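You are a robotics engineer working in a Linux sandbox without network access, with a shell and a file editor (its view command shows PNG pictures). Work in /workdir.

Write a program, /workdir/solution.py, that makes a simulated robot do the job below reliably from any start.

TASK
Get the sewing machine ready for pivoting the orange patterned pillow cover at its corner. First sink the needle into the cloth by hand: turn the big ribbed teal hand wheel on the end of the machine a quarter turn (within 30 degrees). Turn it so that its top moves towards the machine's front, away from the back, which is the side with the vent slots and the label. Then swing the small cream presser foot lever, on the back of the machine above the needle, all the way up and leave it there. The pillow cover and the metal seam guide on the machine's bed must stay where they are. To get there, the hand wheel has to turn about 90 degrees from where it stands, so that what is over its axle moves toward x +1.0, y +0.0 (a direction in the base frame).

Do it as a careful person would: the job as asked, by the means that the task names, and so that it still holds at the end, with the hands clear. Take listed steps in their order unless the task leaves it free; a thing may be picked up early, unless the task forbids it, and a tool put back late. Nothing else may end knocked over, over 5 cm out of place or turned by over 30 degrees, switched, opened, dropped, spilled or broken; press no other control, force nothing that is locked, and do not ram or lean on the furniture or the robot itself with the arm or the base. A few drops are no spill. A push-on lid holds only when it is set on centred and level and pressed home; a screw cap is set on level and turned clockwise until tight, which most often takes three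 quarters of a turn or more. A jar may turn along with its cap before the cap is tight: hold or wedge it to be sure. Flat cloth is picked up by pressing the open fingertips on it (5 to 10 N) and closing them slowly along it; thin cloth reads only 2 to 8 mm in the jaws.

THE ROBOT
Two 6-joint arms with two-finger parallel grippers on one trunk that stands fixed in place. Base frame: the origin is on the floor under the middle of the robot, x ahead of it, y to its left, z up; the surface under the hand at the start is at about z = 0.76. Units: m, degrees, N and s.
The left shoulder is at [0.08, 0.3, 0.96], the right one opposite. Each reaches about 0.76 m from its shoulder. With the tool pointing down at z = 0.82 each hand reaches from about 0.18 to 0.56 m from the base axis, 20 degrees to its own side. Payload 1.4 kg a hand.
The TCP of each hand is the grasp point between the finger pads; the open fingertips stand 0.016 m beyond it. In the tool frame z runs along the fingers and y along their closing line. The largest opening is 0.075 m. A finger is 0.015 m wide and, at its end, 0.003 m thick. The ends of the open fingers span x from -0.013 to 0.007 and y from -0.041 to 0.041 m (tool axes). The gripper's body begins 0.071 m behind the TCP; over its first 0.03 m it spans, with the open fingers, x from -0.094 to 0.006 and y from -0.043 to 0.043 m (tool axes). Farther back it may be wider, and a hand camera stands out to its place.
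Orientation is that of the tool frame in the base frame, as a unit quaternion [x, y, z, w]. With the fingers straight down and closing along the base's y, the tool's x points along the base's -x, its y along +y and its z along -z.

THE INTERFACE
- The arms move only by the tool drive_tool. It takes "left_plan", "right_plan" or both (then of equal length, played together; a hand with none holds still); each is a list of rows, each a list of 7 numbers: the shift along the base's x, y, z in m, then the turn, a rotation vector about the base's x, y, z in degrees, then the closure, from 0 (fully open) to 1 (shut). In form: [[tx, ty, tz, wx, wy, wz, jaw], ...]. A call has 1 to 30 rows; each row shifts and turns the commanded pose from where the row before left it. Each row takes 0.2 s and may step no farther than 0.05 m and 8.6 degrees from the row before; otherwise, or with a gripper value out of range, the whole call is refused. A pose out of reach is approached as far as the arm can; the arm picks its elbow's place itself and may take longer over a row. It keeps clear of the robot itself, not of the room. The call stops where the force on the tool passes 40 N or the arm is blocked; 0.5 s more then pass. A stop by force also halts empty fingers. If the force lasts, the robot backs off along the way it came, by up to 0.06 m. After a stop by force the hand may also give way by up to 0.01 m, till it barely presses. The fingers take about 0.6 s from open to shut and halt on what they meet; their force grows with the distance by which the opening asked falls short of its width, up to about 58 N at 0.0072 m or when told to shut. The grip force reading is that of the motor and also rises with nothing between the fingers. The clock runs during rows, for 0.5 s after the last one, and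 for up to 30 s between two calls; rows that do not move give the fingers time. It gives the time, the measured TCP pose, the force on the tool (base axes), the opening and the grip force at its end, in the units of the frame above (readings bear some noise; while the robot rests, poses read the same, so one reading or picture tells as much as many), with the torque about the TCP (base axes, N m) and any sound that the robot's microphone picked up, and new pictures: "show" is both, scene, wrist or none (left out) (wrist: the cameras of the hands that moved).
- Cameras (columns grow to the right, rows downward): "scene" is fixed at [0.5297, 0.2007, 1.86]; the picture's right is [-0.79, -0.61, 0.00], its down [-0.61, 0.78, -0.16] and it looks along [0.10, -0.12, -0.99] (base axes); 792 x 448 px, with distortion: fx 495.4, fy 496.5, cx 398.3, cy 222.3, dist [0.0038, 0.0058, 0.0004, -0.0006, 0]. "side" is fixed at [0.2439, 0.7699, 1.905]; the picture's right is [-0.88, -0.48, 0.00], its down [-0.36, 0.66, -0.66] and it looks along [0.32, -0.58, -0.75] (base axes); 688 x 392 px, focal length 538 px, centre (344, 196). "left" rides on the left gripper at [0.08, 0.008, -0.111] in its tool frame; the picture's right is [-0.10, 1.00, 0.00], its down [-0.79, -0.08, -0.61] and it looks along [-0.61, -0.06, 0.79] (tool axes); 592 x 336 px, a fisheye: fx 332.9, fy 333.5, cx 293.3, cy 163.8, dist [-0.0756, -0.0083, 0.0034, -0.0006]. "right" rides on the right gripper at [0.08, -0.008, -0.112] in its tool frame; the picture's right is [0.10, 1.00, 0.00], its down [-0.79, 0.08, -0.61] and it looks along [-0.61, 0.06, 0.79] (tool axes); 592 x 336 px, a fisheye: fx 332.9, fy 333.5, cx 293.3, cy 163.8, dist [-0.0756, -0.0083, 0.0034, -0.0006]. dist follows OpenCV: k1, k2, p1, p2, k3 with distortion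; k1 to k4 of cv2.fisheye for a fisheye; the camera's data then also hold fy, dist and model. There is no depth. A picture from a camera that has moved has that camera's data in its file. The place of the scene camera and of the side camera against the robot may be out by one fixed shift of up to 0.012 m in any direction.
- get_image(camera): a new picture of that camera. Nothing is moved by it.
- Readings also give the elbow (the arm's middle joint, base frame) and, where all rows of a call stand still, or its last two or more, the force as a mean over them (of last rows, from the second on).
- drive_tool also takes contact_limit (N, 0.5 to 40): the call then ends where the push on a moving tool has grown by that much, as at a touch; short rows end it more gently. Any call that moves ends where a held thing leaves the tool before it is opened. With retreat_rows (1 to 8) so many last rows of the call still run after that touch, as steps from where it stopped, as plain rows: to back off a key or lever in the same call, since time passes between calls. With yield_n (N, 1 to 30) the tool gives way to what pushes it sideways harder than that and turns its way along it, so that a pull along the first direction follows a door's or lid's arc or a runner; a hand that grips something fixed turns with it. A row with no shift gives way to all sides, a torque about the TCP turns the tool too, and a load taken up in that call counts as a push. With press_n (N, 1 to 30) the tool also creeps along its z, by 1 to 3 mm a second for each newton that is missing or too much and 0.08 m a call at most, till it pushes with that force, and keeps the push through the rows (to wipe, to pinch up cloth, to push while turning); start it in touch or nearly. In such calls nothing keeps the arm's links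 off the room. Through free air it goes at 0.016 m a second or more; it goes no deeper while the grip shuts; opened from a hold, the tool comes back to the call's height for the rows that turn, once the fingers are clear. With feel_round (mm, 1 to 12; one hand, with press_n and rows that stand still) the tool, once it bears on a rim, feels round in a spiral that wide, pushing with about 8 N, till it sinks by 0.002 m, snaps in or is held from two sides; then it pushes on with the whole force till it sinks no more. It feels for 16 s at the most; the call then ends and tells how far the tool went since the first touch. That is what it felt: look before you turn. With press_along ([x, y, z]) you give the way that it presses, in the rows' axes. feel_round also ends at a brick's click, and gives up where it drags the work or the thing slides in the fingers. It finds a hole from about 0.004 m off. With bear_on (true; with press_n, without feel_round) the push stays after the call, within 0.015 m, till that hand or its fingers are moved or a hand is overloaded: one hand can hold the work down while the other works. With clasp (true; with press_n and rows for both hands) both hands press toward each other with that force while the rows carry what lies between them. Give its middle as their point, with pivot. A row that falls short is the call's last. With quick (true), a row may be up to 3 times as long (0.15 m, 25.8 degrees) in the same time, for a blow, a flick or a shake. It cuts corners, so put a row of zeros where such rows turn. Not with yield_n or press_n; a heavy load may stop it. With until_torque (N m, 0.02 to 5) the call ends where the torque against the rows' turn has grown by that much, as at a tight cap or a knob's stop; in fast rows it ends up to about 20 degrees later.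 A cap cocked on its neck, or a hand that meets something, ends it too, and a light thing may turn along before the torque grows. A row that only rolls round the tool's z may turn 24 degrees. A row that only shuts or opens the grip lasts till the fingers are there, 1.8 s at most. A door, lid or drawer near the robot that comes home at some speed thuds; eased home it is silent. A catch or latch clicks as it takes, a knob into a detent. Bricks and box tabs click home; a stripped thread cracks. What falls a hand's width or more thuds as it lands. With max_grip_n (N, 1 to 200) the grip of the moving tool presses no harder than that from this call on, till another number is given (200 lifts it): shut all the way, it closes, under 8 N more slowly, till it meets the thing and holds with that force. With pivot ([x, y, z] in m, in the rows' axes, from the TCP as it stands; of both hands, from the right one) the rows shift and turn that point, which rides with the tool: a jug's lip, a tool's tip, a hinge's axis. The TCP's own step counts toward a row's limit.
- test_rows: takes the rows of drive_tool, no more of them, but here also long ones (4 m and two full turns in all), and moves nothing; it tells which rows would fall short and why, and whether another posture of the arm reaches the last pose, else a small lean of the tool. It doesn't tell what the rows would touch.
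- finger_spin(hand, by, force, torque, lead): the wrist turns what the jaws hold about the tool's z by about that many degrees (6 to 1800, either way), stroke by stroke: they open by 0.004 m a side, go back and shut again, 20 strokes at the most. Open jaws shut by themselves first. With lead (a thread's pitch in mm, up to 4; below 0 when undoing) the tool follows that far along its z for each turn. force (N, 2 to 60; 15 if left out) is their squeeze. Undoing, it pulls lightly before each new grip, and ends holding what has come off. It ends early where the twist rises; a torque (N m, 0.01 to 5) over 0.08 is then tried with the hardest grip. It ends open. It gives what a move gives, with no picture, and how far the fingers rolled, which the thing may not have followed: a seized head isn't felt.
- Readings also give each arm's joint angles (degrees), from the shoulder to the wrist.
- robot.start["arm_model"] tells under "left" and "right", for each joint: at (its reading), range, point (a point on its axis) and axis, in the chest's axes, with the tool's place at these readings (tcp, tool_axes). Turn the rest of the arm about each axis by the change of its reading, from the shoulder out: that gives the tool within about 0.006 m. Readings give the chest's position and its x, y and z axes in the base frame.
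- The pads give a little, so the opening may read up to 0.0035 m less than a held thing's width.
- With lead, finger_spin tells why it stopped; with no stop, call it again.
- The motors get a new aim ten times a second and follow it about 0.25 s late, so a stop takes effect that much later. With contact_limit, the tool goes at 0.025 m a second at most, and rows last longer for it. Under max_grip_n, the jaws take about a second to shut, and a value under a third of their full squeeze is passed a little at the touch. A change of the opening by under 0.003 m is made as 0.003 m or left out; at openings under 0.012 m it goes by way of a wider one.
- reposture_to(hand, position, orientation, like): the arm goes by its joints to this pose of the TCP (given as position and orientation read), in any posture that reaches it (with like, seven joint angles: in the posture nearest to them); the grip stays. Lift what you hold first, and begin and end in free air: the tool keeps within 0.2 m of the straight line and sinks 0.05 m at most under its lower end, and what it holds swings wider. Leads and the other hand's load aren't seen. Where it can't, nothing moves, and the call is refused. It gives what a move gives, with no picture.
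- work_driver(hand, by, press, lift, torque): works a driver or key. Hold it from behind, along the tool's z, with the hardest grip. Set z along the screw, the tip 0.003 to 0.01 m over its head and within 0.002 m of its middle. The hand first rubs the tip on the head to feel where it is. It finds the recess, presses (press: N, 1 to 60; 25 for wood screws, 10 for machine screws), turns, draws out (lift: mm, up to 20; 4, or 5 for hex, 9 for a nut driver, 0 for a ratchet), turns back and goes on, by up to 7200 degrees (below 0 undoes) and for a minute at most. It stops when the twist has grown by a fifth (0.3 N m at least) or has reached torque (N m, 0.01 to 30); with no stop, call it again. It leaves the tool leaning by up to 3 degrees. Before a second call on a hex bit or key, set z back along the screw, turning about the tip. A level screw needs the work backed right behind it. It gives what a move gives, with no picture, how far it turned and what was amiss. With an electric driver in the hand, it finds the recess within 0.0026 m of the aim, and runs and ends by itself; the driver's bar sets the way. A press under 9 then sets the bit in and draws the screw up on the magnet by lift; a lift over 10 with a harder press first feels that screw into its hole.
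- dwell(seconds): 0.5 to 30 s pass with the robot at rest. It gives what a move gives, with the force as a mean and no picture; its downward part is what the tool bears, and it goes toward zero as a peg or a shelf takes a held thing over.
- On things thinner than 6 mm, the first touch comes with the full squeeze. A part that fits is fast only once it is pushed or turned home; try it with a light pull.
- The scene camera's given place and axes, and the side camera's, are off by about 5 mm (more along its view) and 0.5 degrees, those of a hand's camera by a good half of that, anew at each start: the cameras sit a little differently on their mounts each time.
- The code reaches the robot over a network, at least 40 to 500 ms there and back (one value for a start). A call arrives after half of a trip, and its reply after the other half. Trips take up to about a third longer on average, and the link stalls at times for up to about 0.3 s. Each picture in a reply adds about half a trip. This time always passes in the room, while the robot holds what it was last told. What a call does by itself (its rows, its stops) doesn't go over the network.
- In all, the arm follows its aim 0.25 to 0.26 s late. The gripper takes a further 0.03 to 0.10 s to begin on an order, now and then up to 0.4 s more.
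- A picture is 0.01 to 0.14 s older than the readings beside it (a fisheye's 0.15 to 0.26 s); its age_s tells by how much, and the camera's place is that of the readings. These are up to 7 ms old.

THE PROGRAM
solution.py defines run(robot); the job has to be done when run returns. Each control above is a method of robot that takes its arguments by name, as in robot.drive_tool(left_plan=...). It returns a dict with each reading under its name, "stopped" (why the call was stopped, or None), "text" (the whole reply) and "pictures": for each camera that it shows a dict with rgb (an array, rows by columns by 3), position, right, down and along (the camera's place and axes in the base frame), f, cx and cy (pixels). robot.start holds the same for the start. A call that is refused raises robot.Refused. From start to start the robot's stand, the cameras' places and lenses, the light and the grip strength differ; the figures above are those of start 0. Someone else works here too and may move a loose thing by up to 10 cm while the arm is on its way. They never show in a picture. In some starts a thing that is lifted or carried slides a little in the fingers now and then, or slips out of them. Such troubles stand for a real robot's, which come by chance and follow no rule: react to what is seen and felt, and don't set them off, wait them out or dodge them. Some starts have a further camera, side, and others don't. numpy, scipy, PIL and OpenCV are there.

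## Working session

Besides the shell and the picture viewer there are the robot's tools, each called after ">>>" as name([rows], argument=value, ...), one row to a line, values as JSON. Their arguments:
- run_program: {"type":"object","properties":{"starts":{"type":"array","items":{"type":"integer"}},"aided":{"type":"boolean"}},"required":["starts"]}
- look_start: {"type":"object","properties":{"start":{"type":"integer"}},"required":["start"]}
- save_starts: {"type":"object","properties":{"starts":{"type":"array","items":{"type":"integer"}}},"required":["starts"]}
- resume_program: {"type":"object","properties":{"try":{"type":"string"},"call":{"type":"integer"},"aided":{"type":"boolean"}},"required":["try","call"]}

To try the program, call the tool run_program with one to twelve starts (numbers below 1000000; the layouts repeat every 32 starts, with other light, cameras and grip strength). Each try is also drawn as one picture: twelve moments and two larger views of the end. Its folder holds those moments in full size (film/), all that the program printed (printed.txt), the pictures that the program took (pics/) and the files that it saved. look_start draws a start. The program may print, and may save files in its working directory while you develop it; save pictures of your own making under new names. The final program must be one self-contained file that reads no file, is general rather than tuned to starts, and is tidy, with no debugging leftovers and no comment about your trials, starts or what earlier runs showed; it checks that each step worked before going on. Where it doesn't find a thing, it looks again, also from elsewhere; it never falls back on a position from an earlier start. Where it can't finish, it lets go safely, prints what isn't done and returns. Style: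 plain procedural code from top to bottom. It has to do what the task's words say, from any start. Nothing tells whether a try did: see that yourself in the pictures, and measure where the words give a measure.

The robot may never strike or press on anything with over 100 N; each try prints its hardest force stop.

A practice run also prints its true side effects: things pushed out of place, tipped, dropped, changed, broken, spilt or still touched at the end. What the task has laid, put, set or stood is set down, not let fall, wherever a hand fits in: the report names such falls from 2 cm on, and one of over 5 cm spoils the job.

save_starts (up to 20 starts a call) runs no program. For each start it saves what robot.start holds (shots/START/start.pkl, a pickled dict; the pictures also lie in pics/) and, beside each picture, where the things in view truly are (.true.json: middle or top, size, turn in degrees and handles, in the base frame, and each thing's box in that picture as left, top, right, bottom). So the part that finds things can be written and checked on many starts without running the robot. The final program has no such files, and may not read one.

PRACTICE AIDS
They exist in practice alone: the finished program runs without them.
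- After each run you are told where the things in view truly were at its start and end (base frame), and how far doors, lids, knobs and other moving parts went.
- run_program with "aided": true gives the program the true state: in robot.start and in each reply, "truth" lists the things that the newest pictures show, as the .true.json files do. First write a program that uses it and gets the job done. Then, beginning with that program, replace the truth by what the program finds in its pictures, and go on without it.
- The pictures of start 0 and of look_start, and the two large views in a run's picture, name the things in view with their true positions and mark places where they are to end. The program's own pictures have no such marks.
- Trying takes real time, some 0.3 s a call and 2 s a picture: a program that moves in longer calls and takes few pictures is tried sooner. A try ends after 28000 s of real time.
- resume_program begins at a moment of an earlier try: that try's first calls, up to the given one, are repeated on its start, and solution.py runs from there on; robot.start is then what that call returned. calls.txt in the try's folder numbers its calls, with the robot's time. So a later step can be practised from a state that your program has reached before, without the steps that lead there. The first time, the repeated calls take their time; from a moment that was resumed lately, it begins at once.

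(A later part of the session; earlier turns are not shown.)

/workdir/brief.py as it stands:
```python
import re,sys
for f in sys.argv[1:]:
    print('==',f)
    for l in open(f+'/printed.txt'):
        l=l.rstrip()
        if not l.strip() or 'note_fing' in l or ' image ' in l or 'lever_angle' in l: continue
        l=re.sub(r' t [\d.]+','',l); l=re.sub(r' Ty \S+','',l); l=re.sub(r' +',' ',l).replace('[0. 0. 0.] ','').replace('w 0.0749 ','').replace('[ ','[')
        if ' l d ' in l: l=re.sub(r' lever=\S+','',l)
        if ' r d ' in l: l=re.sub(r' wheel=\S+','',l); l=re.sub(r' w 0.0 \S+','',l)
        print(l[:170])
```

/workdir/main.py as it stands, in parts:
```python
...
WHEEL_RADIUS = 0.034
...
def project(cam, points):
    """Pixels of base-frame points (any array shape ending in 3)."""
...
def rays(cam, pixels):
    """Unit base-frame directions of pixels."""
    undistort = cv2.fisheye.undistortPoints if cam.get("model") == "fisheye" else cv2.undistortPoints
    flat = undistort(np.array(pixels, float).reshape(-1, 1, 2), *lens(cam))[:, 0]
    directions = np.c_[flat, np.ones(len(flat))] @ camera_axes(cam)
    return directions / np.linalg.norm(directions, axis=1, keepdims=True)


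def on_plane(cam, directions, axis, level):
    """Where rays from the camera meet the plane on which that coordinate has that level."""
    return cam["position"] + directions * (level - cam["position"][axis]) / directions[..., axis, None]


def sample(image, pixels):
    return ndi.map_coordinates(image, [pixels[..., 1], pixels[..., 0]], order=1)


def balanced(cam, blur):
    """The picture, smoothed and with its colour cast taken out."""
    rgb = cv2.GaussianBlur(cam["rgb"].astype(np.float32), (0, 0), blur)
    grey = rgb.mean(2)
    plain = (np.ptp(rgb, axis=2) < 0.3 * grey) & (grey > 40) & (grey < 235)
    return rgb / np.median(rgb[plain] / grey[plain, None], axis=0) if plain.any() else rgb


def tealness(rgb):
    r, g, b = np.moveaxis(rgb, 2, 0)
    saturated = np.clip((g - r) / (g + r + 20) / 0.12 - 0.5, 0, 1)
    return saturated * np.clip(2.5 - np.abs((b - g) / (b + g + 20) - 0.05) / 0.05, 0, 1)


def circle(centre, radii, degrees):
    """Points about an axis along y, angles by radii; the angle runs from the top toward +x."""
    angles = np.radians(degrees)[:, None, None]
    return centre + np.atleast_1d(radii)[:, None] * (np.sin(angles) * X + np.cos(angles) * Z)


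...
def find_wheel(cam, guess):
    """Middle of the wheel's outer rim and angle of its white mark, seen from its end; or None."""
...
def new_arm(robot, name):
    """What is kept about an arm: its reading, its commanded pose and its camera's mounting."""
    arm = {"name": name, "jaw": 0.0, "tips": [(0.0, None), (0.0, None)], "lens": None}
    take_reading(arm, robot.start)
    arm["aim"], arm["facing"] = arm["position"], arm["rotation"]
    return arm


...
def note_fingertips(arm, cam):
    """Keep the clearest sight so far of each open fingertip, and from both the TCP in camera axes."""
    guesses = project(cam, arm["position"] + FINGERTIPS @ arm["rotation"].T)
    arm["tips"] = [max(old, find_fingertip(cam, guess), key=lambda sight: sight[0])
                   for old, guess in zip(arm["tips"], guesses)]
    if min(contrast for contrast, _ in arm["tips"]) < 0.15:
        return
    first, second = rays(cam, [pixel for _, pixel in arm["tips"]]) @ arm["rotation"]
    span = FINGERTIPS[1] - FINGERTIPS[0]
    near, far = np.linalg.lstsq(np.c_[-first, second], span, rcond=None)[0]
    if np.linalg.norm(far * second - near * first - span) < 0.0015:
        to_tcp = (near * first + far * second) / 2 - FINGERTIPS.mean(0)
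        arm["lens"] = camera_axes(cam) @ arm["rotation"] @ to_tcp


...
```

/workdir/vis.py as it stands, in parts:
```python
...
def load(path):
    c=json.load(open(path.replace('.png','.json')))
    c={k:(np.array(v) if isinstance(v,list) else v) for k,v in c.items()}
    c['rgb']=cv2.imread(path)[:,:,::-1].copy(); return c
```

```bash
cd /workdir && python3 brief.py runs/011_start4 | sed -n 1,16p; cat > t19.py <<'EOF'
import pickle, numpy as np, cv2, sys
import main as m
from scipy import ndimage as ndi
from scipy.optimize import least_squares
np.set_printoptions(precision=3, suppress=True, linewidth=200)
def dbg(cam, guess):
    rgb = m.balanced(cam, 0.8)
    teal = ndi.binary_fill_holes(m.tealness(cv2.GaussianBlur(rgb, (0, 0), 1.5)) > 0.4)
    inside = ndi.distance_transform_edt(teal)
    row, column = np.unravel_index(inside.argmax(), inside.shape)
    distance = m.WHEEL_RADIUS * cam["f"] / max(inside.max(), 1)
    centre = cam["position"] + m.rays(cam, [column, row])[0] * distance
    print('inside', inside.max(), (column,row), 'centre', centre, 'guess', guess, np.linalg.norm(centre-guess))
    im = cam['rgb'].copy()
    ov = np.dstack([teal*255]*3).astype(np.uint8)
    chroma = rgb[:, :, 1] - rgb[:, :, 0]
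    for _ in range(3):
        spokes = m.project(cam, m.circle(centre, np.linspace(0.75, 1.25, 101) * m.WHEEL_RADIUS, np.arange(0, 360, 4.0)))
        slope = ndi.gaussian_filter1d(m.sample(chroma, spokes), 3, axis=1, order=1, mode="nearest")
        px = spokes[np.arange(len(spokes)), slope.argmin(1)]
        edge = m.rays(cam, px)
        fit = least_squares(lambda c: 1000 * (np.linalg.norm(m.on_plane(cam, edge, 1, c[1]) - c, axis=1) - m.WHEEL_RADIUS), centre, loss="cauchy", f_scale=0.4, x_scale=0.001)
        centre = fit.x
        print('   ', centre, np.mean(np.abs(fit.fun) < 1))
    for p in px: cv2.circle(im, tuple(int(round(v)) for v in p), 1, (255,0,0), -1)
    spokes = m.circle(centre + 0.003 * m.Y, np.linspace(0.42, 0.68, 8) * m.WHEEL_RADIUS, np.arange(360.0))
    red = m.sample(rgb[:, :, 0], m.project(cam, spokes)).mean(1)
    mark = ndi.gaussian_filter1d(red - ndi.median_filter(red, 41, mode="wrap"), 2, mode="wrap")
    print('    mark', mark.max(), mark.argmax())
    return np.hstack([im, ov])
L = pickle.load(open(sys.argv[1] + '/log.pkl', 'rb'))
out = [dbg(*a) for k, a, r in L if k == 'find_wheel'][:4]
cv2.imwrite('pics/dbg_wheel.png', np.vstack(out)[:, :, ::-1])
EOF
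python3 t19.py runs/011_start4
```

```text
== runs/011_start4
1 l d [0. -100. 70.] j 0.0 p [397.7 201.2 969.7] F [-5.7, 2.0, -1.0] w 0.075 0.0 wheel=0.0
 > find_machine [0.69 0.153 1.006]
4 l d [171.8 72.9 48.4] [57. -95. -89.] j 0.0 p [569. 273.2 1014.6] F [-4.2, -0.9, 2.0] w 0.075 0.1 wheel=0.0
5 l d [120. -30. -10.] [3. -10. -15.] j 0.0 p [688. 243.7 1011.1] F [-7.9, -1.3, 3.7] w 0.075 0.0 wheel=0.0
 > find_wheel None
7 l d [0. -2. 0.] j 0.0 p [688.5 243.2 1010.8] F [-4.5, -0.2, 2.2] w 0.075 0.1 wheel=0.0
 > find_wheel None
9 l d [0. 20. 30.] j 0.0 p [689.5 260.5 1024.2] F [1.0, -0.1, -2.8] w 0.075 0.1 wheel=0.0
 > find_wheel None
11 l d [0. 0. -60.] j 0.0 p [690. 260.8 977. ] F [-3.7, -1.3, 3.0] w 0.075 0.0 wheel=0.0
 > find_wheel (array([724. , 174.3, 982.4]), 5.0)
13 l d [34. -56.5 5.4] j 0.0 p [721.6 204.4 987.3] F [-6.4, 1.0, 2.4] w 0.075 0.0 wheel=0.0
14 l d [2.4 -0.1 -4.9] j 0.0 p [724.3 204.2 982.4] F [-4.8, 0.3, 1.9] w 0.075 0.0 wheel=0.0
 > find_wheel (array([723.1, 167.1, 985.5]), 3.0)
16 l d [-1.2 -7.1 3.1] j 0.0 p [724.6 198.2 981.9] F [-0.8, 0.4, -0.4] w 0.075 0.0 wheel=0.0
inside 39.21734310225516 (np.int64(252), np.int64(133)) centre [0.742 0.106 0.983] guess [0.69  0.161 1.006] 0.0791878819059191
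    [0.741 0.116 0.984] 0.35555555555555557
    [0.739 0.126 0.983] 0.32222222222222224
    [0.74  0.125 0.983] 0.36666666666666664
    mark 70.20428 352
inside 39.21734310225516 (np.int64(252), np.int64(133)) centre [0.743 0.106 0.983] guess [0.69  0.161 1.006] 0.07993317330712908
    [0.741 0.118 0.984] 0.4222222222222222
    [0.74  0.119 0.984] 0.4
    [0.74  0.119 0.984] 0.3888888888888889
    mark 64.35964 355
inside 31.622776601683793 (np.int64(247), np.int64(143)) centre [0.753 0.055 0.979] guess [0.69  0.161 1.006] 0.12605271097879192
    [0.632 0.399 1.029] 1.0
    [0.632 0.399 1.029] 1.0
    [0.632 0.399 1.029] 1.0
    mark 0.0 0
inside 45.60701700396552 (np.int64(292), np.int64(128)) centre [0.727 0.159 0.982] guess [0.69  0.161 1.006] 0.044034863056578756
    [0.724 0.174 0.982] 0.8333333333333334
    [0.724 0.174 0.982] 0.8222222222222222
    [0.724 0.174 0.982] 0.8222222222222222
    mark 81.07352 5
inside 60.802960454241045 (np.int64(302), np.int64(166)) centre [0.724 0.158 0.986] guess [0.724 0.174 0.982] 0.016488289947578033
    [0.723 0.167 0.986] 0.8222222222222222
    [0.723 0.167 0.986] 0.8222222222222222
    [0.723 0.167 0.986] 0.8222222222222222
    mark 61.855385 3
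inside 63.0 (np.int64(295), np.int64(166)) centre [0.724 0.157 0.986] guess [0.723 0.167 0.986] 0.009832172367654836
    [0.723 0.166 0.986] 0.9
    [0.723 0.166 0.986] 0.8777777777777778
    [0.723 0.166 0.986] 0.8777777777777778
    mark 71.38194 3
inside 62.76941930590086 (np.int64(293), np.int64(164)) centre [0.724 0.157 0.985] guess [0.723 0.166 0.986] 0.009703797628586875
    [0.723 0.166 0.985] 0.8666666666666667
    [0.723 0.166 0.985] 0.8666666666666667
    [0.723 0.167 0.985] 0.8666666666666667
    mark 84.50933 54
inside 62.625873247404705 (np.int64(297), np.int64(165)) centre [0.724 0.156 0.985] guess [0.723 0.167 0.985] 0.010218343407014363
    [0.723 0.167 0.986] 0.8666666666666667
    [0.722 0.167 0.986] 0.8444444444444444
    [0.722 0.167 0.986] 0.8444444444444444
    mark 73.34768 95
```

View /workdir/pics/dbg_wheel.png

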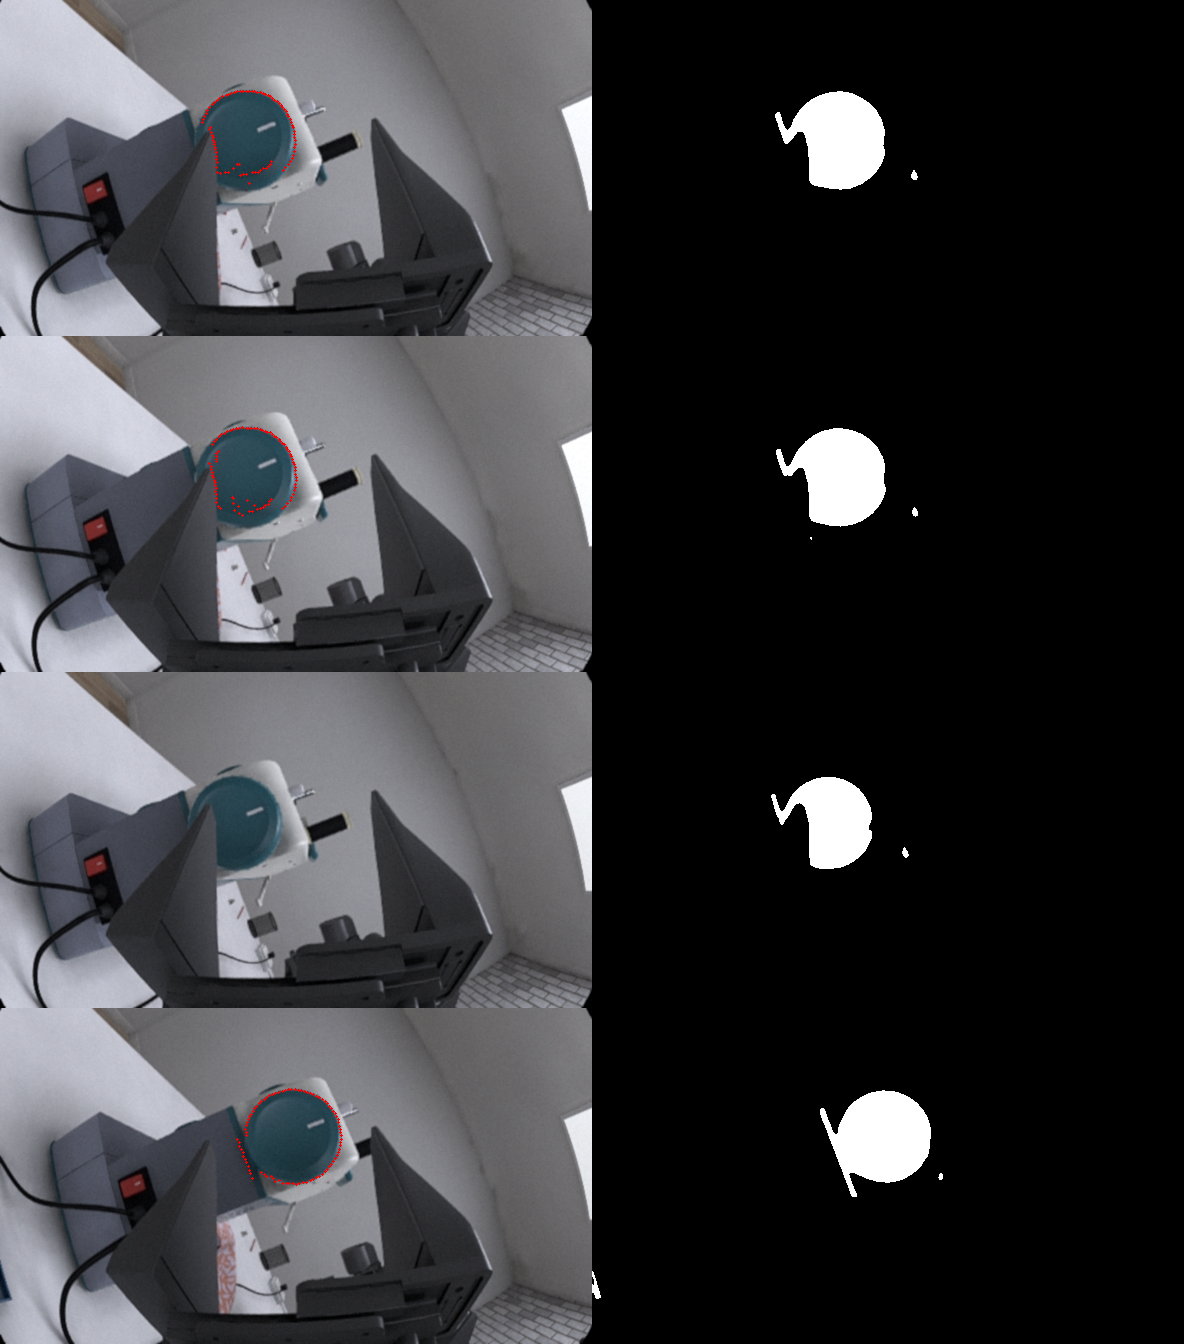

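```bash
cd /workdir && cp main.py main_v3.py && python3 - <<'EOF'
s = open('main.py').read()
a = '''    row, column = np.unravel_index(inside.argmax(), inside.shape)
    distance = WHEEL_RADIUS * cam["f"] / max(inside.max(), 1)
    centre = cam["position"] + rays(cam, [column, row])[0] * distance
    if np.linalg.norm(centre - guess) > 0.12:
        return None
'''
b = '''    if inside.max() < 10:
        return None

    # Peeling the teal area removes thin trim; the circle round its core bridges a finger in front.
    peel = 0.2 * inside.max()
    labels, _ = ndi.label(inside > peel)
    core = np.argwhere(labels == labels.flat[inside.argmax()])[:, ::-1]
    middle, radius = cv2.minEnclosingCircle(core.astype(np.float32))
    centre = cam["position"] + rays(cam, middle)[0] * WHEEL_RADIUS * cam["f"] / (radius + peel)
    if np.linalg.norm(centre - guess) > 0.12:
        return None
'''
assert s.count(a) == 1
s = s.replace(a, b)
open('main.py', 'w').write(s)
EOF
cat > t20.py <<'EOF'
import pickle, glob, numpy as np, main as new, main_v3 as old
np.set_printoptions(precision=1, suppress=True, linewidth=200)
n = 0; worst = 0
for f in sorted(glob.glob('runs/*/log.pkl')):
    try: L = pickle.load(open(f, 'rb'))
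    except Exception as e: print(f, 'skip'); continue
    for e in L:
        if not (isinstance(e, tuple) and len(e) == 3 and e[0] == 'find_wheel'): continue
        a = e[1]; o, w = old.find_wheel(*a), new.find_wheel(*a); n += 1
        if o is None or w is None:
            print(f, 'old', o and (o[0]*1000, o[1]), 'new', w and (w[0]*1000, w[1]))
        else:
            d = np.abs(o[0]-w[0]).max()*1000; worst = max(worst, d)
            if d > 0.5 or abs((o[1]-w[1]+180) % 360-180) > 1: print(f, 'diff', (w[0]-o[0])*1000, o[1], w[1])
print(n, 'pictures, worst', worst)
EOF
python3 t20.py
```

```text
runs/010_start10/log.pkl old None new None
runs/010_start12/log.pkl old None new None
runs/011_start4/log.pkl old None new (array([720.9, 175. , 983.6]), 6.0)
runs/011_start4/log.pkl old None new (array([720.8, 174.4, 983.7]), 6.0)
runs/011_start4/log.pkl old None new (array([720.4, 177.8, 985.2]), 6.0)
102 pictures, worst 0.42076048746145234
```

```bash
cd /workdir && cat > t21.py <<'EOF'
import pickle, numpy as np, cv2, main as m
out = []
for f in ('runs/010_start10', 'runs/010_start12'):
    L = pickle.load(open(f + '/log.pkl', 'rb'))
    for i, e in enumerate([e for e in L if e[0] == 'find_wheel']):
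        r = m.find_wheel(*e[1]); print(f, i, r and ((r[0]*1000).round(1), r[1]), (np.array(e[1][0]['position'])*1000).round())
        if r is None: out.append(e[1][0]['rgb'])
cv2.imwrite('pics/dbg_wheel2.png', np.hstack(out)[:, :, ::-1])
EOF
python3 t21.py
```

```text
runs/010_start10 0 (array([ 690.4,  176.4, 1007.3]), 3.0) [ 695.  364. 1013.]
runs/010_start10 1 (array([ 690.8,  176.2, 1007.8]), 3.0) [ 696.  363. 1014.]
runs/010_start10 2 (array([ 690.4,  176.3, 1009.5]), 3.0) [ 698.  381. 1024.]
runs/010_start10 3 None [697. 382. 979.]
runs/010_start10 4 (array([ 690.5,  175.5, 1008. ]), 4.0) [670. 382. 999.]
runs/010_start10 5 (array([ 690.6,  172.3, 1006.2]), 4.0) [ 671.  338. 1009.]
runs/010_start10 6 (array([ 690.7,  173. , 1006.1]), 4.0) [ 669.  335. 1007.]
runs/010_start10 7 (array([ 689.8,  174.6, 1007.3]), 4.0) [ 668.  385. 1008.]
runs/010_start10 8 (array([ 690.8,  172.5, 1006.8]), 4.0) [ 669.  337. 1007.]
runs/010_start10 9 (array([ 690.5,  171.7, 1006.3]), 48.0) [ 671.  336. 1009.]
runs/010_start10 10 (array([ 690.4,  171.7, 1006.3]), 93.0) [ 670.  335. 1007.]
runs/010_start12 0 (array([ 741.1,  218.3, 1009.2]), 2.0) [ 743.  432. 1012.]
runs/010_start12 1 (array([ 740.7,  220.2, 1009.7]), 2.0) [ 743.  432. 1012.]
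runs/010_start12 2 (array([ 740.9,  224.5, 1012.9]), 1.0) [ 746.  447. 1016.]
runs/010_start12 3 None [746. 448. 978.]
runs/010_start12 4 (array([ 740.5,  222.5, 1011.9]), 2.0) [718. 447. 997.]
runs/010_start12 5 (array([ 740.8,  219.4, 1008.4]), 3.0) [ 720.  392. 1012.]
runs/010_start12 6 (array([ 740.8,  218.3, 1008. ]), 3.0) [ 720.  389. 1009.]
runs/010_start12 7 (array([ 740.4,  222.8, 1009.8]), 3.0) [ 716.  438. 1014.]
runs/010_start12 8 (array([ 740.7,  220.6, 1008.9]), 3.0) [ 719.  393. 1010.]
runs/010_start12 9 (array([ 740.3,  220.1, 1008.7]), 50.0) [ 719.  390. 1011.]
runs/010_start12 10 (array([ 740.7,  220.2, 1009.4]), 91.0) [ 718.  390. 1009.]
```

View /workdir/pics/dbg_wheel2.png

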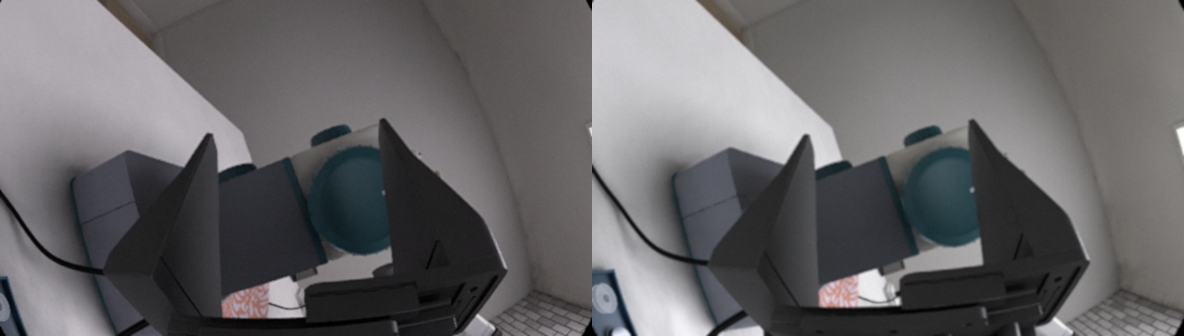

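```bash
cd /workdir && sed -i 's/arm\["lens"\]/arm["mount"]/g; s/"lens": None/"mount": None/' main.py && cp main.py solution.py && python3 -c "import solution" && (python3 -m pyflakes solution.py 2>/dev/null; true) && grep -nE 'open\(|pickle|truth|start [0-9]|trial|debug' solution.py; awk 'length > 110' solution.py; sed -n '156,192p;318,575p' solution.py
```

```text
def find_wheel(cam, guess):
    """Middle of the wheel's outer rim and angle of its white mark, seen from its end; or None."""
    rgb = balanced(cam, 0.8)
    teal = ndi.binary_fill_holes(tealness(cv2.GaussianBlur(rgb, (0, 0), 1.5)) > 0.4)
    inside = ndi.distance_transform_edt(teal)
    if inside.max() < 10:
        return None

    # Peeling the teal area removes thin trim; the circle round its core bridges a finger in front.
    peel = 0.2 * inside.max()
    labels, _ = ndi.label(inside > peel)
    core = np.argwhere(labels == labels.flat[inside.argmax()])[:, ::-1]
    middle, radius = cv2.minEnclosingCircle(core.astype(np.float32))
    centre = cam["position"] + rays(cam, middle)[0] * WHEEL_RADIUS * cam["f"] / (radius + peel)
    if np.linalg.norm(centre - guess) > 0.12:
        return None

    # Fit a circle to the places where the teal ends; fingers and trim count as outliers.
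    chroma = rgb[:, :, 1] - rgb[:, :, 0]
    for _ in range(3):
        spokes = project(cam, circle(centre, np.linspace(0.75, 1.25, 101) * WHEEL_RADIUS,
                                     np.arange(0, 360, 4.0)))
        slope = ndi.gaussian_filter1d(sample(chroma, spokes), 3, axis=1, order=1, mode="nearest")
        edge = rays(cam, spokes[np.arange(len(spokes)), slope.argmin(1)])
        fit = least_squares(
            lambda c: 1000 * (np.linalg.norm(on_plane(cam, edge, 1, c[1]) - c, axis=1) - WHEEL_RADIUS),
            centre, loss="cauchy", f_scale=0.4, x_scale=0.001)
        centre = fit.x

    spokes = circle(centre + 0.003 * Y, np.linspace(0.42, 0.68, 8) * WHEEL_RADIUS, np.arange(360.0))
    red = sample(rgb[:, :, 0], project(cam, spokes)).mean(1)
    mark = ndi.gaussian_filter1d(red - ndi.median_filter(red, 41, mode="wrap"), 2, mode="wrap")
    if np.mean(np.abs(fit.fun) < 1) < 0.5 or mark.max() < 15:
        return None
    return centre, float(mark.argmax())

                   **{key: error @ cam[key] for key in ("right", "down", "along")})
    return (guess, lever_angle(cam, guess)) if np.abs(fit.fun).max() < 4 else None


# ---------------------------------------------------------------- moving

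def new_arm(robot, name):
    """What is kept about an arm: its reading, its commanded pose and its camera's mounting."""
    arm = {"name": name, "jaw": 0.0, "tips": [(0.0, None), (0.0, None)], "mount": None}
    take_reading(arm, robot.start)
    arm["aim"], arm["facing"] = arm["position"], arm["rotation"]
    return arm


def take_reading(arm, reply):
    name = arm["name"]
    arm["position"] = np.array(reply[name + "_position"])
    arm["rotation"] = Rotation.from_quat(reply[name + "_orientation"]).as_matrix()
    arm["width"] = reply[name + "_gripper_width"]


def level_hand(camera_side, yaw, pitch):
    """Fingers toward +x and closing upright, the camera to that side; then yawed and pitched."""
    return turn(pitch * Y) @ turn(yaw * Z) @ np.c_[camera_side, np.cross(X, camera_side), X]


def move(robot, arm, aim=None, facing=None, jaw=None, step=0.03, swing=7.0, hold=0, **options):
    """Command a pose in a straight line. False if the move was stopped or left the arm's reach."""
    aim = arm["aim"] if aim is None else aim
    facing = arm["facing"] if facing is None else facing
    arm["jaw"] = arm["jaw"] if jaw is None else jaw
    lead, lean = arm["aim"] - arm["position"], arm["facing"] @ arm["rotation"].T
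    shift = aim - arm["aim"]
    twist = Rotation.from_matrix(facing @ arm["facing"].T).as_rotvec(degrees=True)
    count = int(max(np.linalg.norm(shift) / step, np.linalg.norm(twist) / swing)) + 1
    rows = [np.r_[shift / count, twist / count, arm["jaw"]].tolist()] * count
    rows += [[0.0] * 6 + [arm["jaw"]]] * hold
    for first in range(0, len(rows), 30):
        reply = robot.drive_tool(**{arm["name"] + "_plan": rows[first:first + 30]}, **options)
        take_reading(arm, reply)
        if reply["stopped"]:
            arm["aim"], arm["facing"] = arm["position"], arm["rotation"]
            return False
        if "out of reach" in reply["text"]:  # the call ends at that row, and the command with it
            arm["aim"], arm["facing"] = arm["position"] + lead, lean @ arm["rotation"]
            return False
    arm["aim"], arm["facing"] = aim, facing
    return True


def travel(robot, arm, aim, facing=None, jaw=None):
    """A move through free air."""
    if not move(robot, arm, aim, facing, jaw):
        raise Unfinished(f"the {arm['name']} hand met something or could not reach its goal")


def settle(robot, arm, target, facing=None, within=0.001):
    """Bring the reading onto the target, leading the command by what the joints' friction keeps back."""
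    for _ in range(8):
        lead = np.clip(arm["aim"] - arm["position"], -FREE_LEAD_MAX, FREE_LEAD_MAX)
        travel(robot, arm, target + lead, facing)
        if np.linalg.norm(arm["position"] - target) < within:
            break


def note_fingertips(arm, cam):
    """Keep the clearest sight so far of each open fingertip, and from both the TCP in camera axes."""
    guesses = project(cam, arm["position"] + FINGERTIPS @ arm["rotation"].T)
    arm["tips"] = [max(old, find_fingertip(cam, guess), key=lambda sight: sight[0])
                   for old, guess in zip(arm["tips"], guesses)]
    if min(contrast for contrast, _ in arm["tips"]) < 0.15:
        return
    first, second = rays(cam, [pixel for _, pixel in arm["tips"]]) @ arm["rotation"]
    span = FINGERTIPS[1] - FINGERTIPS[0]
    near, far = np.linalg.lstsq(np.c_[-first, second], span, rcond=None)[0]
    if np.linalg.norm(far * second - near * first - span) < 0.0015:
        to_tcp = (near * first + far * second) / 2 - FINGERTIPS.mean(0)
        arm["mount"] = camera_axes(cam) @ arm["rotation"] @ to_tcp


def look(robot, arm):
    """A picture from the hand, its camera placed by the fingertips once these have been seen."""
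    cam = robot.get_image(camera=arm["name"])["pictures"][arm["name"]]
    if arm["mount"] is None:
        return cam
    return dict(cam, position=arm["position"] - arm["mount"] @ camera_axes(cam))


def raise_and_calibrate(robot, arm):
    """Lift the open hand off the table and measure its camera against its fingertips."""
    note_fingertips(arm, robot.start["pictures"][arm["name"]])
    above = arm["position"] + 0.07 * Z
    inward = -np.sign(above[1]) * Y
    for offset in (0.1 * inward, 0.15 * inward, 0.05 * inward + 0.03 * X, -0.05 * inward):
        travel(robot, arm, above + offset, jaw=0.0)
        note_fingertips(arm, robot.get_image(camera=arm["name"])["pictures"][arm["name"]])
        if arm["mount"] is not None and min(contrast for contrast, _ in arm["tips"]) > 0.3:
            return
    if arm["mount"] is None:
        raise Unfinished(f"the {arm['name']} hand's camera does not show its fingertips")


# ---------------------------------------------------------------- the job

def locate_machine(robot, left):
    """The wheel's rough place, from the fixed cameras or else from the left hand's."""
    for name in 2 * [name for name in ("scene", "side") if name in robot.start["pictures"]]:
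        wheel = find_machine(robot.get_image(camera=name)["pictures"][name])
        if wheel is not None:
            return wheel
    travel(robot, left, np.array([0.5, 0.22, 1.08]), level_hand(Y, 0, 10))
    for yaw in (15, 30, 0):
        travel(robot, left, np.array([0.5, 0.2, 1.17]), level_hand(Y, yaw, 25))
        wheel = find_machine(look(robot, left))
        if wheel is not None:
            return wheel
    raise Unfinished("the sewing machine was not found")


def sight_wheel(robot, arm, rim):
    """The rim's middle and the mark's angle, looking again from other places if need be."""
    for offset in (None, 0.08 * Y, 0.1 * Y + 0.03 * Z, 0.1 * Y - 0.03 * Z, 0.1 * Y - 0.03 * X):
        if offset is not None:
            travel(robot, arm, rim + offset)
        found = find_wheel(look(robot, arm), rim)
        if found is not None:
            return found
    raise Unfinished("the hand wheel or its mark was not found")


def centre_on_wheel(robot, arm, rim, facing):
    """Hold the open jaws on the wheel's axis, just outside its face."""
    for _ in range(5):
        settle(robot, arm, rim + 0.03 * Y, facing)
        rim, mark = sight_wheel(robot, arm, rim)
        miss = np.abs(rim + 0.03 * Y - arm["position"])
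        if (miss < [0.002, 0.004, 0.0015]).all():
            break
    return rim, mark


def slide_over_rim(robot, arm, rim):
    """Slide the open jaws along the axle onto the wheel. False if a finger catches on its edge."""
    for depth in (0.02, 0.012, 0.006, 0.0):
        settle(robot, arm, rim + depth * Y, within=0.002)
        if abs(rim[1] + depth - arm["position"][1]) > 0.004:
            return False
    return True


def stroke_wheel(robot, arm, rim, angle):
    """Grip the rim, turn it about the axle, let go and slide off. False if it was not gripped."""
    gripped = False
    if slide_over_rim(robot, arm, rim):
        shut = move(robot, arm, jaw=1.0, hold=2, max_grip_n=35)
        gripped = shut and abs(arm["width"] - 2 * WHEEL_RADIUS) < 0.006
        if gripped:
            move(robot, arm, arm["position"], turn(angle * Y) @ arm["facing"], swing=4.0, hold=1)
        move(robot, arm, arm["position"], arm["rotation"])
        move(robot, arm, jaw=0.0, hold=1)
    move(robot, arm, arm["aim"] + (rim - arm["position"] + 0.035 * Y)[1] * Y, step=0.01)
    return gripped


def turn_wheel(robot, arm, wheel):
    """Turn the wheel forward in strokes until its mark has gone a quarter turn."""
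    # Slanted like this, the fingers clear the machine and the camera faces the wheel's end.
    facing = level_hand(Y, -45, STROKE_START)
    travel(robot, arm, wheel + [-0.12, 0.12, 0.01], level_hand(Y, -30, -5))
    travel(robot, arm, wheel + 0.09 * Y, facing)
    rim, _ = sight_wheel(robot, arm, wheel + RIM)
    rim, first_mark = centre_on_wheel(robot, arm, rim, facing)
    turned, nudges = 0.0, [0.0, 0.002, -0.002]  # the open jaws are barely wider than the wheel
    for _ in range(9):
        if not stroke_wheel(robot, arm, rim + nudges[0] * Z, min(WHEEL_TURN - turned, STROKE_MAX)):
            nudges = nudges[1:] + nudges[:1]
        rim, mark = centre_on_wheel(robot, arm, rim, facing)
        turned = (mark - first_mark + 135) % 360 - 135
        if turned > WHEEL_TURN - 8:
            break
    travel(robot, arm, rim + 0.08 * Y)
    travel(robot, arm, wheel + [-0.2, 0.12, 0.01], level_hand(Y, -30, 0))
    print(f"The hand wheel is turned by {turned:.0f} degrees.")
    if abs(turned - WHEEL_TURN) > 25:
        raise Unfinished("the hand wheel is not at a quarter turn")


def sight_lever(robot, arm, slot, lowered):
    """The slot's place and, unless it is lowered, the lever's angle; from other places if need be."""
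    for offset in ([0, 0, 0], [-0.03, -0.02, 0], [0.01, 0.01, 0.04], [-0.03, 0.02, -0.01],
                   [-0.04, -0.04, 0.03]):
        settle(robot, arm, slot + [-0.11, -0.015, -0.055] + offset, level_hand(-Y, 0, LIFT_PITCH), 0.005)
        found = find_lever(look(robot, arm), arm["position"], slot, lowered)
        if found is not None and (lowered or found[1] is not None):
            return found
    raise Unfinished("the presser foot lever was not found")


def push_lever(robot, arm, slot, patience):
    """Carry the paddle up its arc on the shut fingers until it has stood still at the top."""
    facing = level_hand(-Y, 0, LIFT_PITCH)
    path = slot + [paddle_at(angle) for angle in np.arange(LEVER_SWING + 1)] + [-0.005, -0.002, -0.008]
    for back in (0.035, 0.0):
        settle(robot, arm, path[0] - 0.012 * Z - back * X, within=0.002)

    # The arm bends under the load, so its height is led step by step and the rest is corrected.
    stalls = 0
    while stalls < patience and arm["aim"][2] - arm["position"][2] < LIFT_LEAD_MAX:
        height = arm["position"][2]
        goal = path[np.abs(path[:, 2] - height - 0.003).argmin()]
        shift = (0.0 if stalls else 0.7) * (goal - arm["position"]) * (X + Y) + LIFT_STEP * Z
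        tilt = Rotation.from_matrix(facing @ arm["rotation"].T).as_rotvec(degrees=True)
        moved = move(robot, arm, arm["aim"] + shift, turn(0.8 * tilt) @ arm["facing"], step=0.006)
        if not moved or arm["position"][2] > path[-1, 2] + 0.02:
            break
        if height > path[-1, 2] - 0.012 and arm["position"][2] - height < 0.001:
            stalls += 1
    move(robot, arm, arm["position"] - 0.02 * Z, facing, step=0.015)
    move(robot, arm, arm["aim"] - 0.05 * X)


def lift_lever(robot, arm, wheel):
    """Push the lever up until the hand's camera shows that it stays at the end of its swing."""
    travel(robot, arm, wheel + SLOT + [-0.18, -0.03, -0.01], level_hand(-Y, 0, LIFT_PITCH), jaw=1.0)
    slot, _ = sight_lever(robot, arm, wheel + SLOT, lowered=True)
    angle = 0.0
    for patience in (2, 4, 7):
        if angle < 2:
            slot, _ = sight_lever(robot, arm, slot, lowered=True)
        push_lever(robot, arm, slot, patience)
        _, angle = sight_lever(robot, arm, slot, lowered=False)
        if angle >= LEVER_UP:
            break
    travel(robot, arm, slot + [-0.2, -0.03, -0.01])
    print(f"The presser foot lever stands at {angle:.0f} of {LEVER_SWING:.0f} degrees.")
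    if angle < LEVER_UP:
        raise Unfinished("the presser foot lever is not all the way up")


def let_go(robot, arm):
    """Take the load off a hand, open it if it holds something and draw it back along its fingers."""
    move(robot, arm, arm["position"], arm["rotation"])
    if arm["width"] > 0.005:
        move(robot, arm, jaw=0.0, hold=1)
    move(robot, arm, arm["position"] - 0.07 * arm["rotation"][:, 2], step=0.015)


def run(robot):
    left, right = new_arm(robot, "left"), new_arm(robot, "right")
    arm, undone = left, "turning the hand wheel and raising the presser foot lever"
    try:
        raise_and_calibrate(robot, left)
        turn_wheel(robot, left, locate_machine(robot, left))
        arm, undone = right, "raising the presser foot lever"
        raise_and_calibrate(robot, right)
        lift_lever(robot, right, locate_machine(robot, left))
    except (Unfinished, robot.Refused) as trouble:
        print(f"Not done: {undone} ({trouble}).")
```

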